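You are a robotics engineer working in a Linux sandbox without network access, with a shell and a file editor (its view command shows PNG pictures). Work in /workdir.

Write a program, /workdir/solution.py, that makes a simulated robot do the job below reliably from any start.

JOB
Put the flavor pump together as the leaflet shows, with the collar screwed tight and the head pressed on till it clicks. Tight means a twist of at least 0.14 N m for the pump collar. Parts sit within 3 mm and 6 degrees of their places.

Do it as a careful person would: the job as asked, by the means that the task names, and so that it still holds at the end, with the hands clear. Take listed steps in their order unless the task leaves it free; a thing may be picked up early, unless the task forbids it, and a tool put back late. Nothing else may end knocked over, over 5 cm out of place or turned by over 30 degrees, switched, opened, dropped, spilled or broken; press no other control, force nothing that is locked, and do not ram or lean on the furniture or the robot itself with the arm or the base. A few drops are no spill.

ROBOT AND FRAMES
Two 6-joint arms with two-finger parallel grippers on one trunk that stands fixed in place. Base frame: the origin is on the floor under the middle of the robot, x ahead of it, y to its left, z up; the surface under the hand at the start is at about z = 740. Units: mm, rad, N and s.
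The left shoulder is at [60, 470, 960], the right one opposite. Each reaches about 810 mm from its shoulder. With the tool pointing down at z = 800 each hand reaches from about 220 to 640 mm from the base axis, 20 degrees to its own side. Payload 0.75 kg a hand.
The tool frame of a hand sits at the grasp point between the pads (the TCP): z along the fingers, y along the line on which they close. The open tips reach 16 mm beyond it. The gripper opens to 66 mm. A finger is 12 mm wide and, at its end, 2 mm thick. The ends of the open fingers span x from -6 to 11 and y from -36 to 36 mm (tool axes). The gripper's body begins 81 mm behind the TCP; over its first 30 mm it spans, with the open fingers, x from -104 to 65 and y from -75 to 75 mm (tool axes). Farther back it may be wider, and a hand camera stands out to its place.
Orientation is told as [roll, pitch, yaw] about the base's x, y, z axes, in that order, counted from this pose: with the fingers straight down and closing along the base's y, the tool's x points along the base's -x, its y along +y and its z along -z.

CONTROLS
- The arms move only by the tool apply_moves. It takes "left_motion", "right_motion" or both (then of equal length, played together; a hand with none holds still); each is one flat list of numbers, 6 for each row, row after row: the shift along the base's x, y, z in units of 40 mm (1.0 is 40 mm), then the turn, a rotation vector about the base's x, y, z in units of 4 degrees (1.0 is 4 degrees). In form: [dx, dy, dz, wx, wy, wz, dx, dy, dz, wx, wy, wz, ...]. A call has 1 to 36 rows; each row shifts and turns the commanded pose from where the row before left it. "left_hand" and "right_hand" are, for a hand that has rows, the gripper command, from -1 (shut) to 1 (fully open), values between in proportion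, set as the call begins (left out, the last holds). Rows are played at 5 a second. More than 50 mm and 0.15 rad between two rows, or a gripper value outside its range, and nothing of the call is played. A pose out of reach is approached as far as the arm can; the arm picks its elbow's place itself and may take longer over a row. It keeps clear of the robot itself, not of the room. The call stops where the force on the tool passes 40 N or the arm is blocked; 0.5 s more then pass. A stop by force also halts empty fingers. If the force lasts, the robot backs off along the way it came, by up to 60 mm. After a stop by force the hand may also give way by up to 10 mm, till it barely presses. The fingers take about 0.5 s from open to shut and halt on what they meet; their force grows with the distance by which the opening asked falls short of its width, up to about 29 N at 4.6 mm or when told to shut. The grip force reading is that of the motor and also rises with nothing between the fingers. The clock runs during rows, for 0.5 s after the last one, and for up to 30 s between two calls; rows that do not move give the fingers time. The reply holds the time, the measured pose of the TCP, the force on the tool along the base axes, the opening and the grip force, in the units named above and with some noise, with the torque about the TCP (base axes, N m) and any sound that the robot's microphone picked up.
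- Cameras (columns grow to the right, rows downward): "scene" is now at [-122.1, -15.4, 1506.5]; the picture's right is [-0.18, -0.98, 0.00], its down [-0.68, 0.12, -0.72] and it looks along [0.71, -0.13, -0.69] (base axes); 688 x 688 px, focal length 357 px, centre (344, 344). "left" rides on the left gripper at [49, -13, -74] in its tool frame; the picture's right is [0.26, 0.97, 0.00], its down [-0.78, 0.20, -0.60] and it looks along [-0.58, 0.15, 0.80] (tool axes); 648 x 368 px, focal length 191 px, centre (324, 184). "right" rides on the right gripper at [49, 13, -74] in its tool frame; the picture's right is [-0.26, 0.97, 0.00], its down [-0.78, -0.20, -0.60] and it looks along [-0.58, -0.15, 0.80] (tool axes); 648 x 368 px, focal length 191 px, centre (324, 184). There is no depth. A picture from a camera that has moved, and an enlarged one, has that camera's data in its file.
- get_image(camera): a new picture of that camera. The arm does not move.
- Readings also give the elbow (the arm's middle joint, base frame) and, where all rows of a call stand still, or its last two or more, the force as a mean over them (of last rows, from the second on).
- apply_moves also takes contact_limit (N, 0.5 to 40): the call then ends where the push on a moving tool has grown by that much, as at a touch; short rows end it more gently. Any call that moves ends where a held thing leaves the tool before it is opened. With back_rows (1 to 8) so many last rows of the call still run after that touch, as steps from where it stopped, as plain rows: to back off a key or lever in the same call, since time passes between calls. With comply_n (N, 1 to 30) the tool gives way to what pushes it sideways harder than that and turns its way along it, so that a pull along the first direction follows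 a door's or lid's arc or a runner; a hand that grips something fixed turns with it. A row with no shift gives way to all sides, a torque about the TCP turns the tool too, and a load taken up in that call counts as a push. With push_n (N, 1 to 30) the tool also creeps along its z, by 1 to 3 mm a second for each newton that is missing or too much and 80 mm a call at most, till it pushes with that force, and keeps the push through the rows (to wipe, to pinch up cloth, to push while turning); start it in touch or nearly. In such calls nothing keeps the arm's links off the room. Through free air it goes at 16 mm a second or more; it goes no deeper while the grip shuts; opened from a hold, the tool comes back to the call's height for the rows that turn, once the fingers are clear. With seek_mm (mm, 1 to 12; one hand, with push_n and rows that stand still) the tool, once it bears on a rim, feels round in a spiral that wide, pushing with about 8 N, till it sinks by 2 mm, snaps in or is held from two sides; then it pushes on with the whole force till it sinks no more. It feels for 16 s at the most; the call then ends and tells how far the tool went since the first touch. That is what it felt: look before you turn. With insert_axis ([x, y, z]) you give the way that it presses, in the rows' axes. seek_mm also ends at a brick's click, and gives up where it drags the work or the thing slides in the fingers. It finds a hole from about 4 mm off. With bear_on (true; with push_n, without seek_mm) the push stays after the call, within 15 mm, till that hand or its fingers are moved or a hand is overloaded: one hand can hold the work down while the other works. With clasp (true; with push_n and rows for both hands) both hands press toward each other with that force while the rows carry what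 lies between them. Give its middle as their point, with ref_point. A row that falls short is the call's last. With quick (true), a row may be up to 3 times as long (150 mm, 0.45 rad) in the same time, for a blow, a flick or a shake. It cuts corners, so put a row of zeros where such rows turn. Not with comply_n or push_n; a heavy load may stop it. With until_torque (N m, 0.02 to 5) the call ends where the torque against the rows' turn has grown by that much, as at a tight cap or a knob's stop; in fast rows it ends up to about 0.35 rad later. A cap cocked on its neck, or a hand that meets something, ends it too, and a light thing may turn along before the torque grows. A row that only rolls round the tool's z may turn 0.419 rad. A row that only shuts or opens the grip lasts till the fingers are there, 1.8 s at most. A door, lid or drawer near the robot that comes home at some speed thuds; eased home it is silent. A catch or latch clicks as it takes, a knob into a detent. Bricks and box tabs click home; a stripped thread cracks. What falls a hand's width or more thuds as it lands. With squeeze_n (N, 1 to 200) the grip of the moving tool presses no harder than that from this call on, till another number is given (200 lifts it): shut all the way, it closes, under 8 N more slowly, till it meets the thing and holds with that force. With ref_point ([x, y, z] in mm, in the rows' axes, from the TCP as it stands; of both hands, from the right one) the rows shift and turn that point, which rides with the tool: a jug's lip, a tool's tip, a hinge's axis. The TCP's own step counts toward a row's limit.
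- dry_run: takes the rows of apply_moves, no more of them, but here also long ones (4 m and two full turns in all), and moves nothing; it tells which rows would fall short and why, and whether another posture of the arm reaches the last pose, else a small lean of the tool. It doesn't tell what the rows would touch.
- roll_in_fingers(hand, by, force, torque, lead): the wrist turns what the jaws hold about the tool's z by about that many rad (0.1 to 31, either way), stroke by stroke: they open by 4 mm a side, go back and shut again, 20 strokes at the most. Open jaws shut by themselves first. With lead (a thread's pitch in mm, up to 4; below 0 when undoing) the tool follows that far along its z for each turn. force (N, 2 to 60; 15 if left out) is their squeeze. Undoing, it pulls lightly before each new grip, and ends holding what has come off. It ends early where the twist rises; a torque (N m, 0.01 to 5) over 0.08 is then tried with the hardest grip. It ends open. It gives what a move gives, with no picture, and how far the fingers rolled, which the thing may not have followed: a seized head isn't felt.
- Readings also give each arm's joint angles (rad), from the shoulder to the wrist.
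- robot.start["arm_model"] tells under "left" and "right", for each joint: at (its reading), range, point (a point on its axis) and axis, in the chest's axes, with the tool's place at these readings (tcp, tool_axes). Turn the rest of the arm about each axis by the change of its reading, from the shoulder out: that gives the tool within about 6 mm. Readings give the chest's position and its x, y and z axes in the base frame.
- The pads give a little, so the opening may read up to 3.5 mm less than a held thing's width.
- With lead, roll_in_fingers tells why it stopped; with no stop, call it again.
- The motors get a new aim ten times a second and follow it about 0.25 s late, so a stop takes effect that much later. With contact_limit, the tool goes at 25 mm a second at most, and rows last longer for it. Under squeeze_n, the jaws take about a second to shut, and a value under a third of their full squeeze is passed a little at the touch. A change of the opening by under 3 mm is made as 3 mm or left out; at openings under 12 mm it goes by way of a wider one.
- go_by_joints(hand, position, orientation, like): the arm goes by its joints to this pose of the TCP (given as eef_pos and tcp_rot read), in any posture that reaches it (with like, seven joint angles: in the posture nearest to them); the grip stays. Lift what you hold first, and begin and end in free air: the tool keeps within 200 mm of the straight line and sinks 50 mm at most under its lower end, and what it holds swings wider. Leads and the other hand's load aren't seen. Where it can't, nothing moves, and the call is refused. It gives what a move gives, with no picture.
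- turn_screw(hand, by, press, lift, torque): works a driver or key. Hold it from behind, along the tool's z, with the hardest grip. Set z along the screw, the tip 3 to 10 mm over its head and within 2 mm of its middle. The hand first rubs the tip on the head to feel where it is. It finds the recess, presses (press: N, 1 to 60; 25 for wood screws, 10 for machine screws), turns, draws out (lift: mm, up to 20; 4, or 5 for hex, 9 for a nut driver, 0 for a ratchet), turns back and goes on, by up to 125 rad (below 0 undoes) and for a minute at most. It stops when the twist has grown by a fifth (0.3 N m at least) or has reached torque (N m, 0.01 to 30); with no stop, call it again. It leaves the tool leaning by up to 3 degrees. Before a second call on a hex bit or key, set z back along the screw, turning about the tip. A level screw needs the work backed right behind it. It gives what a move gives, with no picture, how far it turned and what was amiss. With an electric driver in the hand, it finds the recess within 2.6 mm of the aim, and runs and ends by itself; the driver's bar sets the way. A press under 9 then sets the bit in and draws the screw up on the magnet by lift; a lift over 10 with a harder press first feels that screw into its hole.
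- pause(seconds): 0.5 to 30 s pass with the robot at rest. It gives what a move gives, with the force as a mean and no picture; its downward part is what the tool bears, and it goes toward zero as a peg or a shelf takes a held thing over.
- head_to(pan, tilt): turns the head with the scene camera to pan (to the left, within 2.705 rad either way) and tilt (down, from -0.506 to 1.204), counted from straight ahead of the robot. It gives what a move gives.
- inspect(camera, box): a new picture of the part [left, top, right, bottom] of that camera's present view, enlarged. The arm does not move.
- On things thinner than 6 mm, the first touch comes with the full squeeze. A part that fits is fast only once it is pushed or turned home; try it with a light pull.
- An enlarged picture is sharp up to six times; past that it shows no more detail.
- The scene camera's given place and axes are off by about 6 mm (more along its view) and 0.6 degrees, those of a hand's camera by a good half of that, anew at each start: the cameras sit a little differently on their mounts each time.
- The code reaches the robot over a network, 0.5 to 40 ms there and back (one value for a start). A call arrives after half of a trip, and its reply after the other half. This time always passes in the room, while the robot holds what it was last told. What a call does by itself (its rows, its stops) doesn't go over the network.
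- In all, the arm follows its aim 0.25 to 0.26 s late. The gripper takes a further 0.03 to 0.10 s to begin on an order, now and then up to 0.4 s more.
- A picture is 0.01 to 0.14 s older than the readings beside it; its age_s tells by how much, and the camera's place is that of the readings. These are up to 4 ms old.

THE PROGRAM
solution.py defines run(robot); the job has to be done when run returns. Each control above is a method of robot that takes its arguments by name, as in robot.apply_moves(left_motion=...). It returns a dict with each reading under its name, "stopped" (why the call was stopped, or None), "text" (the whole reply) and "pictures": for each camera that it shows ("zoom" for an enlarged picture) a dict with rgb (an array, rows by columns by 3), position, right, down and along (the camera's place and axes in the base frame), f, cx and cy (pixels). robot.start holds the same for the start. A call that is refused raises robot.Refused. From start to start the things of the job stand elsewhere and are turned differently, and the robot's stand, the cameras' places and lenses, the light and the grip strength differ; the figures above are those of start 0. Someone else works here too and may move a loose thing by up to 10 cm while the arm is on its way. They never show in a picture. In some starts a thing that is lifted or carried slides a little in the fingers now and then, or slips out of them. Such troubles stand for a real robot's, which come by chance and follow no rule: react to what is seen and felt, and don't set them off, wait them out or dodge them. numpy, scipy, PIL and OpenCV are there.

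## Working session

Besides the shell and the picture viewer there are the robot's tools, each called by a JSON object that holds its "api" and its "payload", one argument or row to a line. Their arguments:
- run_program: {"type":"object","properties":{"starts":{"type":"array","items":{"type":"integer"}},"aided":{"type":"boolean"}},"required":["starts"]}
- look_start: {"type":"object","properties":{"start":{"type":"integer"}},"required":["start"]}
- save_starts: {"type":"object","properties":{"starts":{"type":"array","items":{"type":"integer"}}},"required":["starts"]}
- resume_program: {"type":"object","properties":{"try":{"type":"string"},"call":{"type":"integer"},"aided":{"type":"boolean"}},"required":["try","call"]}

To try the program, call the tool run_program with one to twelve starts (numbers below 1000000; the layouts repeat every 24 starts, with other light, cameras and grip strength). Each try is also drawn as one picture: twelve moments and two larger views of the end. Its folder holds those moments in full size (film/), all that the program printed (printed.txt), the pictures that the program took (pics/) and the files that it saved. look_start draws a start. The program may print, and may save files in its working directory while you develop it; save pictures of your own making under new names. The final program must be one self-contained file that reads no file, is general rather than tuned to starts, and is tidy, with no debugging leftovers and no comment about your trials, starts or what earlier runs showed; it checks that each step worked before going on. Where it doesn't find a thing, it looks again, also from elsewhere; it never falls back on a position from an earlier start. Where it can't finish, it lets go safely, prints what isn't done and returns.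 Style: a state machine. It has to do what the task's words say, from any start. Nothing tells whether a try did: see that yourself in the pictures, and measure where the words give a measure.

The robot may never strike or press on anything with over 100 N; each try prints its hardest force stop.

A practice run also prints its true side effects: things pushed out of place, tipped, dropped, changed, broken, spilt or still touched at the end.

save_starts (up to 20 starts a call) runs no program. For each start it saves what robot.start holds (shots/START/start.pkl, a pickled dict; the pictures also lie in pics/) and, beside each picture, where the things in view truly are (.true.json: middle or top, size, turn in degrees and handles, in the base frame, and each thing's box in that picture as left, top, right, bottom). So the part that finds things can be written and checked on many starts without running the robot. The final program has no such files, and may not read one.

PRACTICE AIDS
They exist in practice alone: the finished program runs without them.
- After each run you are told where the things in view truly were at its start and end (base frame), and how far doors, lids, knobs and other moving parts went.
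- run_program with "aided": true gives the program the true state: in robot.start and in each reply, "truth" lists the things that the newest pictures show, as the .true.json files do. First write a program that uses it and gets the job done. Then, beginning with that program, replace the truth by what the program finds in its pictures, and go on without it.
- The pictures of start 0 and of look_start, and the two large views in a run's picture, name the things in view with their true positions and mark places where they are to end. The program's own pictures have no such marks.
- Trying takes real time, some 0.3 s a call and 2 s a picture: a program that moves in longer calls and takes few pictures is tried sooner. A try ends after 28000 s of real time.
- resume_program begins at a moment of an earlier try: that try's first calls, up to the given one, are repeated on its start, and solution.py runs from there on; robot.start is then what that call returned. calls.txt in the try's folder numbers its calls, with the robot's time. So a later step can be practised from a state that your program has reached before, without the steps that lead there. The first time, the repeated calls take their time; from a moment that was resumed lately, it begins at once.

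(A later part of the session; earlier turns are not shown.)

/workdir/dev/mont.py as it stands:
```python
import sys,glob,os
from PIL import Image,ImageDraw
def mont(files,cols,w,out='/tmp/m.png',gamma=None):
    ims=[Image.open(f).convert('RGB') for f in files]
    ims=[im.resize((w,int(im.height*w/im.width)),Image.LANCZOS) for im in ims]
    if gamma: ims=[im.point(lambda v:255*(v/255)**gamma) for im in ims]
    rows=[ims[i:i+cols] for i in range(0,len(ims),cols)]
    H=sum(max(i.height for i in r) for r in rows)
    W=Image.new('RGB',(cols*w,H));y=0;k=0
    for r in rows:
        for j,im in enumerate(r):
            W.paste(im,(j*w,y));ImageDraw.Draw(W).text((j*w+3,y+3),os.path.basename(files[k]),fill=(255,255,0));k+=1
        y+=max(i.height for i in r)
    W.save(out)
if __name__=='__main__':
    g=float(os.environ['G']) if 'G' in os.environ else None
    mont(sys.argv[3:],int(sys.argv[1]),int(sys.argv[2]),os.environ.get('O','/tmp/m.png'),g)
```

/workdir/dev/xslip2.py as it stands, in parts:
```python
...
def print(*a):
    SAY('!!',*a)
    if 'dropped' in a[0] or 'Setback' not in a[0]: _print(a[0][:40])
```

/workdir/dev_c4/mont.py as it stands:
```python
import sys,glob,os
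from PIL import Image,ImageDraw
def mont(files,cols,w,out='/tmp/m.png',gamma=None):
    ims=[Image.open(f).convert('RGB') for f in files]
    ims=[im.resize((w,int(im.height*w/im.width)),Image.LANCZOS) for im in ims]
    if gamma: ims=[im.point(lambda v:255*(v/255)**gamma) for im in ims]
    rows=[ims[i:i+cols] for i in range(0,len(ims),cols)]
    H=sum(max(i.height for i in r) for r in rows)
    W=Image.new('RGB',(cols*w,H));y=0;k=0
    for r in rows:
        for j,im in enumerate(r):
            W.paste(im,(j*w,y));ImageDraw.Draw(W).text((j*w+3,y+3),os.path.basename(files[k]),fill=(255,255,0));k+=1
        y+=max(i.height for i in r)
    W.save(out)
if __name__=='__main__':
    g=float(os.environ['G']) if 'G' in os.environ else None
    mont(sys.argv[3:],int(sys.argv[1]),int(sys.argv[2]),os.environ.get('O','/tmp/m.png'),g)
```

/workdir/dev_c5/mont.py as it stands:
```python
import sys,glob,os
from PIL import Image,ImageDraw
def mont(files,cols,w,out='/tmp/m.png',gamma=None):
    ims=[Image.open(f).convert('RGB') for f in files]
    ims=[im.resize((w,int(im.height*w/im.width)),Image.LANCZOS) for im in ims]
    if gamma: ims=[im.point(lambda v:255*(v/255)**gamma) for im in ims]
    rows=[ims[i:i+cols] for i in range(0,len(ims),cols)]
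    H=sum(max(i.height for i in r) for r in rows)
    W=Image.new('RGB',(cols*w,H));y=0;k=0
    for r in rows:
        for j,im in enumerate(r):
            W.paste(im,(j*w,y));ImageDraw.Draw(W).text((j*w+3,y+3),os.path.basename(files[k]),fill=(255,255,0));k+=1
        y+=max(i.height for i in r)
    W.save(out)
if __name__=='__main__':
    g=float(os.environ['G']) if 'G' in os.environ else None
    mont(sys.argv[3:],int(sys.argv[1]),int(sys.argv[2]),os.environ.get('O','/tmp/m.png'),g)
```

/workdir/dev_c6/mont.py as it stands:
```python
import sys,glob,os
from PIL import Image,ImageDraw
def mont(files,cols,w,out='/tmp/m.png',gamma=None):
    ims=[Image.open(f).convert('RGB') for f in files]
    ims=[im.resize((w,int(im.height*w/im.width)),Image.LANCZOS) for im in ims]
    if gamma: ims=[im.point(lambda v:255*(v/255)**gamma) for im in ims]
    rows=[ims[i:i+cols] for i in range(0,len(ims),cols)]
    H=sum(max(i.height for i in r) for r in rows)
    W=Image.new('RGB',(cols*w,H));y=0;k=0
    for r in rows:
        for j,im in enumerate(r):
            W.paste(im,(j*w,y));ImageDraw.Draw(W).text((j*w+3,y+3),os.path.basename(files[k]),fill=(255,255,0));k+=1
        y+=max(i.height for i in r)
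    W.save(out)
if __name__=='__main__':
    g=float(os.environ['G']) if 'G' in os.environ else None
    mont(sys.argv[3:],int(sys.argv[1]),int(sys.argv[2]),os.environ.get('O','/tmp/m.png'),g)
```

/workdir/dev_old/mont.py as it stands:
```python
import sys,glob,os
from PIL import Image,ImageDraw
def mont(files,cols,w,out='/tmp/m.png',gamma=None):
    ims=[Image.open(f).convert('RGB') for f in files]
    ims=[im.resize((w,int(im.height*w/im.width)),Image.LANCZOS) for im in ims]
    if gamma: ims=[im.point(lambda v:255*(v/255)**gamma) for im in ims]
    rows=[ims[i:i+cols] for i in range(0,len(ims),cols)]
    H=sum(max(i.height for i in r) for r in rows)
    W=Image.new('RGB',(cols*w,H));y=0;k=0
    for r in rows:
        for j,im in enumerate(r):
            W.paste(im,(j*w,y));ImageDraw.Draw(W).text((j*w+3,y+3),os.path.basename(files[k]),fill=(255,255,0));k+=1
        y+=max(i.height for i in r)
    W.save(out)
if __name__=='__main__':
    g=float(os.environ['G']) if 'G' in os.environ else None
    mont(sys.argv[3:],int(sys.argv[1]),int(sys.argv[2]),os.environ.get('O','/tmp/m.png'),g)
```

{"api": "run_program", "payload": {
  "starts": [168,169,171,172,174,175,177,178,180,181],
  "aided": true
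}}

```text
start 168: the program ran to its end; ended at 2484 s after 1422 calls; force stops 0; side effects: none; picture: runs/036_start168/film.png
truly, at the start (base frame, mm): pump stand middle [537.0, 1.0, 755.0], turned -89.0 degrees; square pump jar middle [621.0, 121.0, 792.0], turned -82.0 degrees; pump barrel middle [565.0, -218.0, 801.0], turned -62.0 degrees; return spring middle [589.0, -262.0, 781.0], turned -62.0 degrees; pump plunger middle [610.0, -302.0, 800.0], turned -62.0 degrees; dose ring middle [406.0, -75.0, 747.0], turned -78.0 degrees; dosing cup middle [458.0, 155.0, 766.0], turned -104.0 degrees; pump collar middle [538.0, 179.0, 757.0], turned -117.0 degrees; pump head middle [383.0, -293.0, 754.0], turned -10.0 degrees; drying block middle [598.0, -280.0, 757.0], turned -62.0 degrees; hub cap middle [468.0, 445.0, 748.0], turned -90.0 degrees
truly, at the end (base frame, mm): pump stand middle [537.0, 1.0, 755.0], turned -89.0 degrees; square pump jar middle [579.0, 2.0, 800.0], turned -90.0 degrees; pump barrel middle [579.0, 2.0, 814.0], turned -121.0 degrees; return spring middle [578.0, 2.0, 830.0], turned 20.0 degrees; pump plunger middle [578.0, 2.0, 886.0], turned 150.0 degrees; dose ring middle [578.0, 2.0, 880.0], turned 18.0 degrees; dosing cup middle [502.0, 1.0, 786.0], turned 171.0 degrees; pump collar middle [579.0, 2.0, 856.0], turned -57.0 degrees; pump head middle [546.0, 1.0, 923.0], turned -89.0 degrees; hub cap middle [468.0, 445.0, 748.0], turned -90.0 degrees; wing nut middle [463.0, 515.0, 750.0], turned -20.0 degrees; crank grip middle [543.0, 460.0, 760.0], turned -90.0 degrees; wing nut middle [463.0, 590.0, 750.0], turned -70.0 degrees; drying block middle [597.0, -281.0, 757.0], turned -61.0 degrees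; churn crank middle [545.0, 562.0, 754.0], turned -85.0 degrees; churn bridge middle [628.0, 515.0, 746.0], turned -93.0 degrees
Setback: dropped ball
Setback: dropped plunger
Setback: dropped dose ring
Setback: dropped cup
Setback: dropped head
The pump is put together.

start 169: the program ran to its end; ended at 1763 s after 1321 calls; force stops 0; side effects: none; picture: runs/036_start169/film.png
truly, at the start (base frame, mm): pump stand middle [500.0, -46.0, 755.0], turned -112.0 degrees; square pump jar middle [580.0, 109.0, 792.0], turned -79.0 degrees; pump barrel middle [572.0, -201.0, 801.0], turned -59.0 degrees; return spring middle [598.0, -244.0, 781.0], turned -59.0 degrees; pump plunger middle [621.0, -282.0, 800.0], turned -59.0 degrees; dose ring middle [347.0, -132.0, 747.0], turned -117.0 degrees; dosing cup middle [490.0, 105.0, 766.0], turned -90.0 degrees; pump collar middle [547.0, 199.0, 757.0], turned -126.0 degrees; pump head middle [419.0, -275.0, 754.0], turned 6.0 degrees; drying block middle [608.0, -261.0, 757.0], turned -59.0 degrees
truly, at the end (base frame, mm): pump stand middle [500.0, -46.0, 755.0], turned -112.0 degrees; square pump jar middle [539.0, -61.0, 800.0], turned -112.0 degrees; pump barrel middle [540.0, -61.0, 814.0], turned -31.0 degrees; pump plunger middle [539.0, -60.0, 886.0], turned -9.0 degrees; dose ring middle [347.0, -132.0, 747.0], turned -117.0 degrees; dosing cup middle [490.0, 105.0, 766.0], turned -90.0 degrees; pump collar middle [342.0, 64.0, 757.0], turned -18.0 degrees; pump head middle [419.0, -275.0, 754.0], turned 6.0 degrees; hub cap middle [468.0, 445.0, 748.0], turned -90.0 degrees; wing nut middle [463.0, 515.0, 750.0], turned -20.0 degrees; crank grip middle [543.0, 460.0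, 760.0], turned -90.0 degrees; wing nut middle [463.0, 590.0, 750.0], turned -70.0 degrees; churn crank middle [545.0, 562.0, 754.0], turned -85.0 degrees; drying block middle [605.0, -263.0, 757.0], turned -58.0 degrees; churn bridge middle [628.0, 515.0, 746.0], turned -93.0 degrees; churn tub middle [513.0, 750.0, 828.0], turned -90.0 degrees
Setback: dropped barrel
Setback: dropped collar
Not done: collar screwed on; dose ring o

start 171: the program ran to its end; ended at 1994 s after 1244 calls; force stops 0; side effects: none; picture: runs/036_start171/film.png
truly, at the start (base frame, mm): pump stand middle [530.0, -43.0, 755.0], turned -124.0 degrees; square pump jar middle [638.0, 116.0, 792.0], turned -91.0 degrees; pump barrel middle [617.0, -198.0, 801.0], turned -102.0 degrees; return spring middle [606.0, -246.0, 781.0], turned -102.0 degrees; pump plunger middle [596.0, -290.0, 800.0], turned -102.0 degrees; dose ring middle [493.0, -231.0, 747.0], turned -59.0 degrees; dosing cup middle [469.0, 156.0, 766.0], turned -65.0 degrees; pump collar middle [562.0, 195.0, 757.0], turned -80.0 degrees; pump head middle [365.0, -222.0, 754.0], turned -17.0 degrees; drying block middle [601.0, -266.0, 757.0], turned -102.0 degrees
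truly, at the end (base frame, mm): pump stand middle [530.0, -44.0, 755.0], turned -125.0 degrees; square pump jar middle [564.0, -68.0, 800.0], turned -126.0 degrees; pump barrel middle [565.0, -68.0, 814.0], turned -81.0 degrees; valve ball middle [565.0, -69.0, 803.0], turned -165.0 degrees; return spring middle [564.0, -69.0, 830.0], turned -19.0 degrees; pump plunger middle [565.0, -68.0, 886.0], turned -109.0 degrees; dose ring middle [565.0, -68.0, 880.0], turned -160.0 degrees; dosing cup middle [501.0, -24.0, 786.0], turned -28.0 degrees; pump collar middle [564.0, -68.0, 856.0], turned -126.0 degrees; pump head middle [538.0, -49.0, 923.0], turned -125.0 degrees; hub cap middle [468.0, 445.0, 748.0], turned -90.0 degrees; wing nut middle [463.0, 515.0, 750.0], turned -20.0 degrees; crank grip middle [543.0, 460.0, 760.0], turned -90.0 degrees; wing nut middle [463.0, 590.0, 750.0], turned -70.0 degrees; churn crank middle [545.0, 562.0, 754.0], turned -85.0 degrees; drying block middle [602.0, -268.0, 757.0], turned -102.0 degrees
Setback: dropped ball
Setback: dropped spring
Setback: dropped dose ring
Setback: dropped head
The pump is put together.

start 172: the program ran to its end; ended at 654 s after 318 calls; force stops 0; side effects: none; picture: runs/036_start172/film.png
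truly, at the start (base frame, mm): pump stand middle [505.0, -16.0, 755.0], turned -60.0 degrees; square pump jar middle [624.0, 132.0, 792.0], turned -64.0 degrees; pump barrel middle [618.0, -237.0, 801.0], turned -109.0 degrees; valve ball middle [572.0, -369.0, 776.0], turned -109.0 degrees; return spring middle [601.0, -284.0, 781.0], turned -109.0 degrees; pump plunger middle [586.0, -326.0, 800.0], turned -109.0 degrees; dose ring middle [565.0, -157.0, 747.0], turned -115.0 degrees; dosing cup middle [434.0, 162.0, 766.0], turned -111.0 degrees; pump collar middle [495.0, 251.0, 757.0], turned -74.0 degrees; pump head middle [352.0, -268.0, 754.0], turned -5.0 degrees; drying block middle [595.0, -303.0, 757.0], turned -109.0 degrees
truly, at the end (base frame, mm): pump stand middle [505.0, -16.0, 755.0], turned -60.0 degrees; square pump jar middle [541.0, 5.0, 800.0], turned -60.0 degrees; pump barrel middle [639.0, -200.0, 754.0], turned -110.0 degrees; return spring middle [601.0, -284.0, 781.0], turned -109.0 degrees; pump plunger middle [586.0, -326.0, 800.0], turned -109.0 degrees; dose ring middle [341.0, 4.0, 747.0], turned -120.0 degrees; dosing cup middle [434.0, 162.0, 766.0], turned -111.0 degrees; pump collar middle [495.0, 251.0, 757.0], turned -74.0 degrees; pump head middle [352.0, -268.0, 754.0], turned -5.0 degrees; hub cap middle [468.0, 445.0, 748.0], turned -90.0 degrees; wing nut middle [463.0, 515.0, 750.0], turned -20.0 degrees; crank grip middle [543.0, 460.0, 760.0], turned -90.0 degrees; wing nut middle [463.0, 590.0, 750.0], turned -70.0 degrees; drying block middle [594.0, -303.0, 757.0], turned -109.0 degrees; churn crank middle [545.0, 562.0, 754.0], turned -85.0 degrees; churn bridge middle [628.0, 515.0, 746.0], turned -93.0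 degrees
Not done: barrel into the jar; ball into

start 174: the program ran to its end; ended at 2165 s after 1001 calls; force stops 0; side effects: none; picture: runs/036_start174/film.png
truly, at the start (base frame, mm): pump stand middle [502.0, -62.0, 755.0], turned -75.0 degrees; square pump jar middle [580.0, 80.0, 792.0], turned -77.0 degrees; pump barrel middle [572.0, -224.0, 801.0], turned -94.0 degrees; return spring middle [568.0, -274.0, 781.0], turned -94.0 degrees; pump plunger middle [565.0, -319.0, 800.0], turned -94.0 degrees; dose ring middle [402.0, -190.0, 747.0], turned -87.0 degrees; dosing cup middle [360.0, 42.0, 766.0], turned -77.0 degrees; pump collar middle [542.0, 237.0, 757.0], turned -124.0 degrees; pump head middle [429.0, -300.0, 754.0], turned -29.0 degrees; drying block middle [567.0, -294.0, 757.0], turned -94.0 degrees
truly, at the end (base frame, mm): pump stand middle [502.0, -62.0, 755.0], turned -75.0 degrees; square pump jar middle [542.0, -51.0, 800.0], turned -75.0 degrees; pump barrel middle [542.0, -51.0, 814.0], turned -97.0 degrees; pump plunger middle [542.0, -51.0, 886.0], turned 171.0 degrees; dose ring middle [402.0, -190.0, 747.0], turned -87.0 degrees; dosing cup middle [360.0, 42.0, 766.0], turned -77.0 degrees; pump collar middle [919.0, 537.0, 766.0], turned -10.0 degrees; pump head middle [429.0, -300.0, 754.0], turned -29.0 degrees; hub cap middle [468.0, 445.0, 748.0], turned -90.0 degrees; wing nut middle [463.0, 515.0, 750.0], turned -20.0 degrees; crank grip middle [543.0, 460.0, 760.0], turned -90.0 degrees; wing nut middle [463.0, 590.0, 750.0], turned -70.0 degrees; drying block middle [569.0, -293.0, 757.0], turned -96.0 degrees; churn crank middle [545.0, 562.0, 754.0], turned -85.0 degrees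; churn bridge middle [628.0, 515.0, 746.0], turned -93.0 degrees
Setback: dropped spring
Setback: dropped plunger
Setback: dropped collar
Not done: collar screwed on; dose ring o

start 175: the program ran to its end; ended at 1998 s after 1251 calls; force stops 0; side effects: none; picture: runs/036_start175/film.png
truly, at the start (base frame, mm): pump stand middle [496.0, -33.0, 755.0], turned -96.0 degrees; square pump jar middle [563.0, 93.0, 792.0], turned -94.0 degrees; pump barrel middle [566.0, -229.0, 801.0], turned -71.0 degrees; return spring middle [582.0, -276.0, 781.0], turned -71.0 degrees; pump plunger middle [597.0, -319.0, 800.0], turned -71.0 degrees; dose ring middle [458.0, -163.0, 747.0], turned -130.0 degrees; dosing cup middle [386.0, 80.0, 766.0], turned -83.0 degrees; pump collar middle [474.0, 91.0, 757.0], turned -90.0 degrees; pump head middle [365.0, -308.0, 754.0], turned -22.0 degrees; drying block middle [589.0, -295.0, 757.0], turned -71.0 degrees; flavor pump leaflet middle [766.0, -22.0, 873.0], turned -89.0 degrees
truly, at the end (base frame, mm): pump stand middle [497.0, -30.0, 755.0], turned -94.0 degrees; square pump jar middle [539.0, -33.0, 800.0], turned -96.0 degrees; pump barrel middle [539.0, -33.0, 814.0], turned -71.0 degrees; pump plunger middle [538.0, -33.0, 886.0], turned -83.0 degrees; dose ring middle [538.0, -33.0, 880.0], turned -47.0 degrees; dosing cup middle [462.0, -28.0, 786.0], turned 58.0 degrees; pump collar middle [539.0, -33.0, 856.0], turned -25.0 degrees; pump head middle [506.0, -31.0, 925.0], turned -93.0 degrees; hub cap middle [468.0, 445.0, 748.0], turned -90.0 degrees; wing nut middle [463.0, 515.0, 750.0], turned -20.0 degrees; crank grip middle [543.0, 460.0, 760.0], turned -90.0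 degrees; wing nut middle [463.0, 590.0, 750.0], turned -70.0 degrees; drying block middle [588.0, -295.0, 757.0], turned -71.0 degrees; churn crank middle [545.0, 562.0, 754.0], turned -85.0 degrees; churn bridge middle [628.0, 515.0, 746.0], turned -93.0 degrees
Setback: dropped ball
Setback: dropped spring
Setback: dropped dose ring
Setback: dropped cup
The pump is put together.

start 177: the program ran to its end; ended at 2352 s after 1434 calls; force stops 0; side effects: none; picture: runs/036_start177/film.png
truly, at the start (base frame, mm): pump stand middle [569.0, -60.0, 755.0], turned -82.0 degrees; square pump jar middle [477.0, 62.0, 792.0], turned -99.0 degrees; pump barrel middle [563.0, -200.0, 801.0], turned -81.0 degrees; return spring middle [570.0, -249.0, 781.0], turned -81.0 degrees; pump plunger middle [577.0, -294.0, 800.0], turned -81.0 degrees; dose ring middle [468.0, -157.0, 747.0], turned -127.0 degrees; dosing cup middle [381.0, 34.0, 766.0], turned -68.0 degrees; pump collar middle [573.0, 93.0, 757.0], turned -125.0 degrees; pump head middle [491.0, -357.0, 754.0], turned 5.0 degrees; drying block middle [573.0, -269.0, 757.0], turned -81.0 degrees
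truly, at the end (base frame, mm): pump stand middle [569.0, -60.0, 755.0], turned -82.0 degrees; square pump jar middle [611.0, -54.0, 800.0], turned -83.0 degrees; pump barrel middle [611.0, -54.0, 814.0], turned -29.0 degrees; valve ball middle [618.0, -263.0, 746.0], turned -97.0 degrees; pump plunger middle [609.0, -54.0, 886.0], turned -6.0 degrees; dose ring middle [610.0, -54.0, 880.0], turned -122.0 degrees; dosing cup middle [535.0, -64.0, 786.0], turned -69.0 degrees; pump collar middle [611.0, -54.0, 856.0], turned -58.0 degrees; pump head middle [574.0, -56.0, 921.0], turned -85.0 degrees; hub cap middle [468.0, 445.0, 748.0], turned -90.0 degrees; wing nut middle [463.0, 515.0, 750.0], turned -20.0 degrees; crank grip middle [543.0, 460.0, 760.0], turned -90.0 degrees; wing nut middle [463.0, 590.0, 750.0], turned -70.0 degrees; drying block middle [574.0, -269.0, 757.0], turned -82.0 degrees; churn crank middle [545.0, 562.0, 754.0], turned -85.0 degrees; churn bridge middle [628.0, 515.0, 746.0], turned -93.0 degrees
Setback: dropped ball
Not done: ball into the barrel; spring i
Setback: dropped spring
Setback: dropped collar
Setback: dropped dose ring
The pump is put together.

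start 178: the program ran to its end; ended at 1982 s after 1168 calls; force stops 0; side effects: none; picture: runs/036_start178/film.png
truly, at the start (base frame, mm): pump stand middle [477.0, -46.0, 755.0], turned -91.0 degrees; square pump jar middle [641.0, 66.0, 792.0], turned -74.0 degrees; pump barrel middle [673.0, -198.0, 801.0], turned -118.0 degrees; return spring middle [649.0, -242.0, 781.0], turned -118.0 degrees; pump plunger middle [629.0, -282.0, 800.0], turned -118.0 degrees; dose ring middle [523.0, -166.0, 747.0], turned -71.0 degrees; dosing cup middle [445.0, 143.0, 766.0], turned -93.0 degrees; pump collar middle [503.0, 237.0, 757.0], turned -114.0 degrees; pump head middle [358.0, -239.0, 754.0], turned -40.0 degrees; drying block middle [640.0, -260.0, 757.0], turned -118.0 degrees
truly, at the end (base frame, mm): pump stand middle [477.0, -46.0, 755.0], turned -91.0 degrees; square pump jar middle [520.0, -47.0, 800.0], turned -91.0 degrees; pump barrel middle [520.0, -46.0, 814.0], turned -88.0 degrees; return spring middle [520.0, -46.0, 830.0], turned -19.0 degrees; pump plunger middle [520.0, -46.0, 886.0], turned 32.0 degrees; dose ring middle [519.0, -47.0, 880.0], turned 70.0 degrees; dosing cup middle [443.0, -46.0, 786.0], turned -146.0 degrees; pump collar middle [520.0, -47.0, 856.0], turned -55.0 degrees; pump head middle [382.0, -230.0, 751.0], turned -2.0 degrees; hub cap middle [468.0, 445.0, 748.0], turned -90.0 degrees; wing nut middle [463.0, 515.0, 750.0], turned -20.0 degrees; crank grip middle [543.0, 460.0, 760.0], turned -90.0 degrees; wing nut middle [463.0, 590.0, 750.0], turned -70.0 degrees; churn crank middle [545.0, 562.0, 754.0], turned -85.0 degrees; churn bridge middle [628.0, 515.0, 746.0], turned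 -93.0 degrees; drying block middle [641.0, -259.0, 757.0], turned -118.0 degrees
Setback: dropped ball
Setback: dropped plunger
Setback: dropped dose ring
Setback: dropped head
Not done: head pressed on

start 180: the program ran to its end; ended at 2349 s after 1337 calls; force stops 0; side effects: none; picture: runs/036_start180/film.png
truly, at the start (base frame, mm): pump stand middle [483.0, -82.0, 755.0], turned -94.0 degrees; square pump jar middle [576.0, 109.0, 792.0], turned -97.0 degrees; pump barrel middle [624.0, -226.0, 801.0], turned -82.0 degrees; return spring middle [631.0, -275.0, 781.0], turned -82.0 degrees; pump plunger middle [638.0, -320.0, 800.0], turned -82.0 degrees; dose ring middle [554.0, -212.0, 747.0], turned -82.0 degrees; dosing cup middle [452.0, 121.0, 766.0], turned -121.0 degrees; pump collar middle [539.0, 216.0, 757.0], turned -69.0 degrees; pump head middle [398.0, -260.0, 754.0], turned 17.0 degrees; drying block middle [634.0, -295.0, 757.0], turned -82.0 degrees
truly, at the end (base frame, mm): pump stand middle [483.0, -82.0, 755.0], turned -94.0 degrees; square pump jar middle [525.0, -85.0, 800.0], turned -96.0 degrees; pump barrel middle [525.0, -85.0, 814.0], turned -94.0 degrees; return spring middle [524.0, -85.0, 830.0], turned -99.0 degrees; pump plunger middle [525.0, -85.0, 886.0], turned -72.0 degrees; dose ring middle [525.0, -85.0, 880.0], turned -46.0 degrees; dosing cup middle [449.0, -80.0, 786.0], turned 0.0 degrees; pump collar middle [525.0, -85.0, 856.0], turned -80.0 degrees; pump head middle [341.0, -279.0, 751.0], turned 12.0 degrees; hub cap middle [468.0, 445.0, 748.0], turned -90.0 degrees; wing nut middle [463.0, 515.0, 750.0], turned -20.0 degrees; crank grip middle [543.0, 460.0, 760.0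], turned -90.0 degrees; wing nut middle [463.0, 590.0, 750.0], turned -70.0 degrees; churn crank middle [545.0, 562.0, 754.0], turned -85.0 degrees; drying block middle [634.0, -295.0, 757.0], turned -79.0 degrees; churn bridge middle [628.0, 515.0, 746.0], turned -93.0 degrees
Setback: dropped spring
Setback: dropped collar
Setback: dropped cup
Setback: dropped head
Not done: head pressed on

start 181: the program ran to its end; ended at 378 s after 196 calls; force stops 0; side effects: none; picture: runs/036_start181/film.png
truly, at the start (base frame, mm): pump stand middle [498.0, -54.0, 755.0], turned -96.0 degrees; square pump jar middle [621.0, 117.0, 792.0], turned -62.0 degrees; pump barrel middle [586.0, -230.0, 801.0], turned -98.0 degrees; return spring middle [579.0, -280.0, 781.0], turned -98.0 degrees; pump plunger middle [572.0, -324.0, 800.0], turned -98.0 degrees; dose ring middle [485.0, -196.0, 747.0], turned -120.0 degrees; dosing cup middle [540.0, 123.0, 766.0], turned -102.0 degrees; pump collar middle [543.0, 253.0, 757.0], turned -121.0 degrees; pump head middle [464.0, -288.0, 754.0], turned -20.0 degrees; drying block middle [576.0, -300.0, 757.0], turned -98.0 degrees
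truly, at the end (base frame, mm): pump stand middle [498.0, -54.0, 755.0], turned -96.0 degrees; square pump jar middle [540.0, -59.0, 800.0], turned -95.0 degrees; pump barrel middle [638.0, -135.0, 754.0], turned 157.0 degrees; valve ball middle [565.0, -369.0, 776.0], turned -98.0 degrees; return spring middle [578.0, -280.0, 781.0], turned -98.0 degrees; pump plunger middle [572.0, -325.0, 800.0], turned -98.0 degrees; dose ring middle [485.0, -196.0, 747.0], turned -120.0 degrees; dosing cup middle [540.0, 123.0, 766.0], turned -102.0 degrees; pump collar middle [543.0, 253.0, 757.0], turned -121.0 degrees; pump head middle [464.0, -288.0, 754.0], turned -20.0 degrees; hub cap middle [468.0, 445.0, 748.0], turned -90.0 degrees; wing nut middle [463.0, 515.0, 750.0], turned -20.0 degrees; crank grip middle [543.0, 460.0, 760.0], turned -90.0 degrees; wing nut middle [463.0, 590.0, 750.0], turned -70.0 degrees; drying block middle [575.0, -300.0, 757.0], turned -98.0 degrees; churn crank middle [545.0, 562.0, 754.0], turned -85.0 degrees
Setback: dropped barrel
Not done: barrel into the jar; ball into
```

```bash
cd /workdir; echo == 172; sed -n '/SURVEY barrel/,$p' runs/036_start172/say.txt | cut -c1-200 | head -60
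```

```text
== 172
SURVEY barrel call 127 t 262 cpu 68 MB 258
PICK barrel call 132 t 276 cpu 69 MB 258
  plan barrel right 6.04 45.0 105.5 
    11 block [0.89] [ 0.1  2.3  0.5  0.  -0.   0.3]
    12 barrel [0.64] [ 0.1  0.4  0.   0.1  0.1 -0. ]
    13 barrel [0.64 0.66] [ 0.6 -0.3  0.4  0.1  0.1 -0. ]
  gripped [0.6  0.8  0.26] 31.3
  stop right stopped in row 10 (right hand): the held thing left the tool; the commanded pose is now the measured one  [ 613.02 -241.87  899.88] 0.0
!! Setback: the right arm was stopped
RECOVER barrel call 169 t 321 cpu 70 MB 258
SURVEY barrel call 172 t 324 cpu 70 MB 258
  made out 14 barrel [ 647. -152.  760.] [ 636.32 -160.55  753.06] [(112, 86, 2, 89)]
   truth barrel [635.0, -160.0, 754.0] [727.0, 780.0] 84.0 86 @ 186
  made out 15 barrel [ 636.32 -160.55  753.06] [ 636.02 -159.68  752.66] [(294, 86, 2, 89)]
   truth barrel [635.0, -160.0, 754.0] [727.0, 780.0] 84.0 86 @ 196
PICK barrel call 196 t 387 cpu 87 MB 263
  plan barrel right 11.59 43.44 105.5 [  1.     0.     0.   275.     0.   757.19]
    16 barrel [0.64] [-0.7 -0.2  2.1 -0.   0.2 -0. ]
    17 barrel [0.64 0.69] [-0.1  0.5  0.6 -0.   0.2 -0. ]
  gripped [ 1.11  0.1  -0.13] 31.3
  stop right stopped in row 7 (right hand): the held thing left the tool; the commanded pose is now the measured one  [ 678.91 -157.55  806.21] 0.0
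!! Setback: the right arm was stopped
RECOVER barrel call 229 t 451 cpu 98 MB 263
SURVEY barrel call 232 t 454 cpu 98 MB 263
  made out 18 barrel [ 650. -200.  760.] [ 639.56 -200.14  753.2 ] [(102, 86, -18, 0)]
   truth barrel [639.0, -200.0, 754.0] [727.0, 780.0] -110.0 86 @ 247
  made out 19 barrel [ 639.56 -200.14  753.2 ] [ 640.26 -199.28  752.72] [(259, 86, -18, 87)]
   truth barrel [639.0, -200.0, 754.0] [727.0, 780.0] -110.0 86 @ 257
PICK barrel call 257 t 521 cpu 120 MB 267
  plan dose ring right 1.06 20.0 8 [  0.   0.   1. 340.   0. 740.]
    20 ring [0.87] [0.4 1.4 1.7 0.  0.1 0. ]
    21 ring [0.87 0.88] [-0.3  0.   0.4 -0.2  0.1  0. ]
  gripped [-2.19 -2.43  0.73] 20.6
SET_DOWN barrel call 288 t 587 cpu 141 MB 267
    22 ring [0.84] [ 2.1  0.1  1.  -0.   0.1  0. ]
SURVEY barrel call 300 t 603 cpu 141 MB 267
PICK barrel call 304 t 609 cpu 143 MB 267
!! Setback: no hand can take the barrel to its place
RECOVER barrel call 304 t 609 cpu 154 MB 267
SURVEY barrel call 307 t 625 cpu 154 MB 267
PICK barrel call 310 t 625 cpu 155 MB 267
!! Setback: no hand can take the barrel to its place
RECOVER barrel call 310 t 625 cpu 166 MB 267
SURVEY barrel call 313 t 640 cpu 166 MB 267
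PICK barrel call 316 t 640 cpu 167 MB 267
!! Setback: no hand can take the barrel to its place
GIVE_UP barrel call 316 t 640 cpu 178 MB 267
!! Not done: barrel into the jar; ball into the barrel; spring into the barrel; plunger into the barrel; collar screwed on; dose ring onto the stem; cup into the round pocket; head pressed on
```

```bash
cd /workdir; python3 - <<'E'
import glob,re,collections
import numpy as np
D=collections.defaultdict(list)
for f in sorted(glob.glob('runs/0[23][2568]_*/say.txt')):
    part=None
    for l in open(f):
        if l.startswith('PICK'): part=l.split(' call')[0][5:]
        if l.startswith('  plan'):
            w=l.split();i=next(k for k,x in enumerate(w) if x in('left','right'));lean=float(w[i+2]);h=w[i+3] if len(w)>i+3 else ''
            if i>1: part=' '.join(w[1:i])
        if l.startswith('  gripped'):
            v=[float(x) for x in re.findall(r'-?\d+\.?\d*',l)]
            D[part].append((f.split('/')[1],lean,h,*v[:4]))
for p,r in D.items():
    g=np.array([x[6] for x in r]);z=np.array([x[5] for x in r]);print(p,len(r),'gap',np.percentile(g,[0,5,50,95,100]).round(1),'z',np.percentile(z,[0,5,50,95,100]).round(1))
print([(x[0][4:],int(x[1]),x[5],x[6]) for x in D['barrel']])
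E
```

```text
jar 54 gap [34.3 34.5 35.2 40.6 55.6] z [-3.8 -2.4 -0.7  0.8  2.2]
barrel 42 gap [23.  23.2 23.8 30.7 31.3] z [-4.1 -1.5 -1.   0.6  0.9]
ball 42 gap [10.1 10.1 10.2 10.4 10.4] z [-4.6 -3.6 -1.9  0.6  1.4]
spring 44 gap [15.5 15.6 15.9 16.1 16.2] z [-5.8 -4.6 -1.1  0.3  0.9]
plunger 45 gap [8.2 8.3 8.5 8.7 8.8] z [-3.8 -2.1 -1.   1.   7.3]
collar 63 gap [42.3 42.4 43.4 43.9 44. ] z [-3.4 -1.8 -1.   0.9  1.5]
dose ring 43 gap [19.3 19.4 19.8 20.8 20.9] z [-1.5 -0.8  0.2  1.9  3.2]
cup 41 gap [43.  43.1 43.6 44.3 44.6] z [-2.4 -1.9 -0.9  0.2  1.7]
head 37 gap [30.2 31.  32.  32.2 32.3] z [-2.  -1.7 -1.   0.   0. ]
[('start1', 40, -1.38, 23.9), ('start2', 40, 0.64, 23.1), ('start29', 40, -1.12, 23.6), ('start30', 40, -0.09, 23.8), ('start32', 40, -0.19, 23.9), ('start33', 55, -1.04, 23.6), ('start34', 45, -1.14, 23.5), ('start36', 35, -1.35, 23.8), ('start37', 40, -0.98, 23.8), ('start72', 55, -1.54, 23.8), ('start73', 40, 0.94, 31.0), ('start74', 40, -0.96, 23.8), ('start75', 40, -1.02, 23.9), ('start76', 45, -1.27, 23.7), ('start77', 40, -1.25, 23.7), ('start79', 40, -0.64, 23.9), ('start80', 40, -0.84, 24.0), ('start81', 55, -0.31, 23.0), ('start82', 45, 0.47, 23.5), ('start83', 55, -1.08, 23.6), ('start100', 45, -1.04, 23.5), ('start128', 40, -1.4, 23.7), ('start129', 55, -0.15, 23.4), ('start130', 45, 0.77, 23.4), ('start131', 55, -0.89, 23.5), ('start132', 35, -1.09, 23.9), ('start133', 40, -0.41, 23.2), ('start35', 55, -1.32, 23.5), ('start73', 40, -0.08, 23.8), ('start78', 40, 0.06, 23.8), ('start168', 55, -1.53, 24.1), ('start169', 40, -1.18, 23.8), ('start169', 40, -0.84, 23.8), ('start171', 40, -0.43, 23.3), ('start172', 45, 0.26, 31.3), ('start172', 43, -0.13, 31.3), ('start174', 40, -1.05, 23.8), ('start175', 40, -2.83, 23.8), ('start177', 55, -4.06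, 23.7), ('start178', 45, -0.28, 23.6), ('start180', 35, -0.36, 23.8), ('start181', 40, -1.49, 23.8)]
```

```bash
cd /workdir; ls runs/036_start172/v | sed -n 10,20p; python3 dev/mont.py 3 640 runs/036_start172/v/012* runs/036_start172/v/013* runs/036_start172/v/017*; head -4 runs/036_start172/say.txt
```

```text
009_check_jar.jpg
010_check_jar.jpg
011_pick_block.jpg
012_pick_barrel.jpg
013_pick_barrel.jpg
014_seek.jpg
015_seek.jpg
016_pick_barrel.jpg
017_pick_barrel.jpg
018_seek.jpg
019_seek.jpg
CALIBRATE jar call 2 t 1 cpu 0 MB 128
  calibrated 8 [0.46 0.26 0.36 0.4  0.34 0.88 0.26 1.01] [ -0.22 -11.74] 1.6
SURVEY jar call 28 t 69 cpu 6 MB 248
PICK jar call 31 t 69 cpu 9 MB 248
```

View /tmp/m.png

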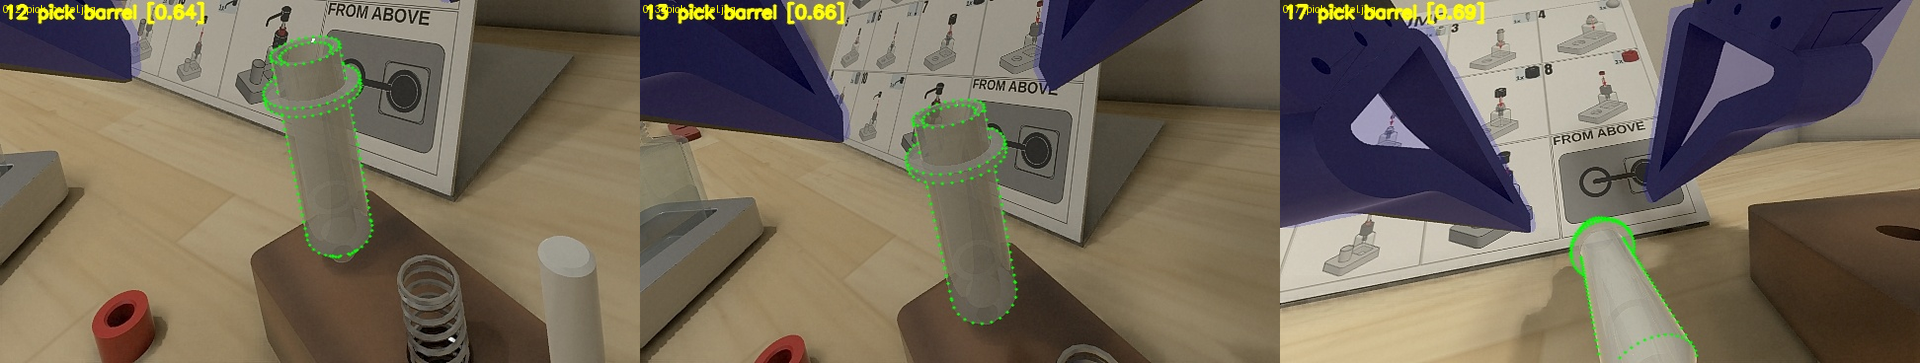

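```bash
cd /workdir; f() { echo == $1; sed -n "/drop $2/,\$p" runs/036_start$1/say.txt | grep -vE '^(RECOVER|SURVEY)' | cut -c1-175 | head -$3; }; f 181 barrel 9; f 169 collar 44; f 177 ball 22
```

```text
== 181
  drop barrel 0.25 [ 578.72 -204.78  858.77] 63.64
   heard: thud call 150
!! Setback: dropped barrel
  made out 11 barrel [ 638. -133.  760.] [ 638.81 -134.4   753.47] [(94, 86, 58, 0)]
   truth barrel [638.0, -135.0, 754.0] [727.0, 780.0] 157.0 86 @ 168
  made out 12 barrel [ 638.81 -134.4   753.47] [ 639.   -133.82  753.2 ] [(253, 86, 58, 0)]
   truth barrel [638.0, -135.0, 754.0] [727.0, 780.0] 157.0 86 @ 178
PICK barrel call 178 t 295 cpu 38 MB 264
!! Setback: no hand can take the barrel to its place
== 169
  drop collar 0.34 [407.4   35.62 858.05] 100.45
   heard: thud call 567
!! Setback: dropped collar
  made out 51 collar [ 230. -209.  760.] [ 231.96 -204.84  764.68] [(196, 90, -27, 0), (186, 89, 152, 89)]
   truth collar [232.0, -206.0, 763.0] [731.0, 794.0] -117.0 90 @ 584
  made out 52 collar [ 231.96 -204.84  764.68] [ 232.76 -205.64  764.96] [(327, 90, -27, 0), (303, 90, 152, 0)]
   truth collar [232.0, -206.0, 763.0] [731.0, 794.0] -117.0 90 @ 591
PICK collar call 591 t 878 cpu 84 MB 285
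  plan collar right 4.73 40.04 22 
    53 collar [0.57] [ 1.   0.8 -0.8  0.1  0.1  0. ]
    54 collar [0.57 0.57] [ 0.   0.1 -0.2  0.1  0.2 -0. ]
  gripped [-1.76 -1.08 -1.62] 43.1
INSERT collar call 615 t 919 cpu 85 MB 285
    56 collar [0.73 0.73 0.91 0.58] [0.6 0.1 0.9 0.  0.5 0. ] [ 1.3 -1.   1.2 -0.1  0.1 -0. ]
    58 collar [0.9  0.78 0.81 0.62] [ 0.2 -0.1 -0.3 -0.  -0.  -0. ] [-0.5  0.1  0.  -0.2  0.2  0. ]
  sunk 23.1 [ 0.26 -0.08] 4.4 42.6
    60 collar [0.88 0.79 0.81 0.65] [ 0.1 -0.  -0.   0.1 -0.1  0. ] [ 1.  -0.5  0.   0.  -0.   0. ]
  sunk 23.05 [-0.33 -0.66] 4.56 42.6
    62 collar [0.84 0.78 0.82 0.64] [ 0.1  0.  -0.   0.   0.   0. ] [-0.3 -0.3 -0.   0.1 -0.2 -0. ]
  sunk 23.09 [-0.62 -0.55] 5.66 42.6
    64 collar [0.85 0.78 0.8  0.67] [-0.2 -0.   0.1  0.2  0.1  0. ] [ 0.1  0.7 -0.  -0.2  0.2  0. ]
  sunk 23.05 [ 0.4  -0.13] 4.2 42.6
    66 collar [0.88 0.79 0.82 0.63] [ 0.1 -0.  -0.  -0.1 -0.2 -0. ] [-0.2 -0.7 -0.  -0.  -0.6 -0. ]
  sunk 22.99 [-0.93 -1.32] 4.45 42.6
    68 collar [0.89 0.78 0.81 0.62] [ 0.1 -0.  -0.1 -0.   0.3  0. ] [-0.1 -0.2 -0.   0.2  0.3  0. ]
  sunk 23.21 [0.15 1.11] 5.43 42.6
!! Setback: the collar doesn't go in
INSERT collar call 767 t 1099 cpu 90 MB 285
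    70 collar [0.69 0.75 0.92 0.57] [-0.2  0.1  0.3 -0.  -0.1  0. ] [ 2.3 -1.2 -0.2  0.4  0.2 -0. ]
    72 collar [0.88 0.74 0.8  0.66] [ 0.1 -0.1 -0.2  0.  -0.1  0. ] [-0.4  0.   0.3  0.1  0.2  0. ]
  sunk 18.72 [-1.27 -1.32] 5.09 42.6
    74 collar [0.6  0.62 0.79 0.61] [-1.  -0.1 -0.7 -0.  -3.6  0. ] [-1.1  1.2  0.1 -0.4 -0.1 -0. ]
  sunk 19.74 [-0.87  0.39] 5.66 42.6
    76 collar [0.83 0.71 0.77 0.6 ] [-0.4  0.1 -3.4  0.1  0.3 -0. ] [ 1.2  0.2  0.4 -0.1 -0.1 -0. ]
  sunk 23.31 [-2.14 -0.39] 6.13 42.6
    78 collar [0.82 0.7  0.81 0.62] [ 0.1 -0.1 -0.1  0.2  0.  -0. ] [-0.8 -0.2 -0.1 -0.1 -0.1 -0. ]
  sunk 23.33 [ 1.16 -1.17] 5.02 42.6
    80 collar [0.83 0.72 0.79 0.65] [ 0.1 -0.  -0.   0.   0.   0. ] [-0.6 -1.3  0.2  0.  -0.5 -0. ]
  sunk 23.8 [-0.92 -1.25] 5.48 42.6
    82 collar [0.81 0.7  0.81 0.65] [-0.2  0.   0.1 -0.  -0.2 -0. ] [ 1.2  0.5  0.2 -0.1  0.2  0. ]
  sunk 23.27 [0.46 1.02] 4.98 42.6
!! Setback: the collar doesn't go in
INSERT collar call 928 t 1286 cpu 96 MB 296
    84 collar [0.66 0.69 0.93 0.56] [ 0.2 -0.  -0.  -0.4  0.1  0. ] [ 2.1 -1.3 -0.5  0.7  1.1 -0. ]
== 177
  drop ball 0.41 [ 617.82 -255.47  858.9 ] 113.88
   heard: thud call 231
!! Setback: dropped ball
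  made out 20 ball [ 605. -344.  760.] [ 586.05 -333.08  772.15] [(37, 0, 4, 4)]
   truth ball [618.0, -263.0, 746.0] [738.0, 754.0] -97.0 15 @ 249
  made out 21 ball [ 586.05 -333.08  772.15] [ 586.25 -332.88  771.88] [(37, 0, -32, 41)]
   truth ball [618.0, -263.0, 746.0] [738.0, 754.0] -97.0 15 @ 249
PICK ball call 259 t 398 cpu 28 MB 258
  plan ball right 9.33 10.0 6 
    22 ball [0.8] [-0.6  0.4 -0.1  0.   0.   0. ]
    23 ball [0.8 nan] [ 0.  0. -0.  0.  0.  0.]
!! Setback: the ball isn't where it was
  made out 24 ball [ 585.7  -332.49  771.77] None []
   truth ball [618.0, -263.0, 746.0] [738.0, 754.0] -97.0 15 @ 249
  found ball 1.34 [ 669.18 -325.35  740.  ] 0.0
PICK ball call 281 t 442 cpu 32 MB 259
  plan ball right 7.0 20.0 6 
    25 ball [0.1] [ 2.1 -8.5  0.4 -0.  -0.  -0. ]
!! Setback: the ball isn't where it was
  made out 26 ball [ 669.18 -325.35  746.  ] None []
   truth ball [618.0, -263.0, 746.0] [738.0, 754.0] -97.0 15 @ 299
  found ball 1.35 [ 669.14 -325.33  740.  ] 0.0
```

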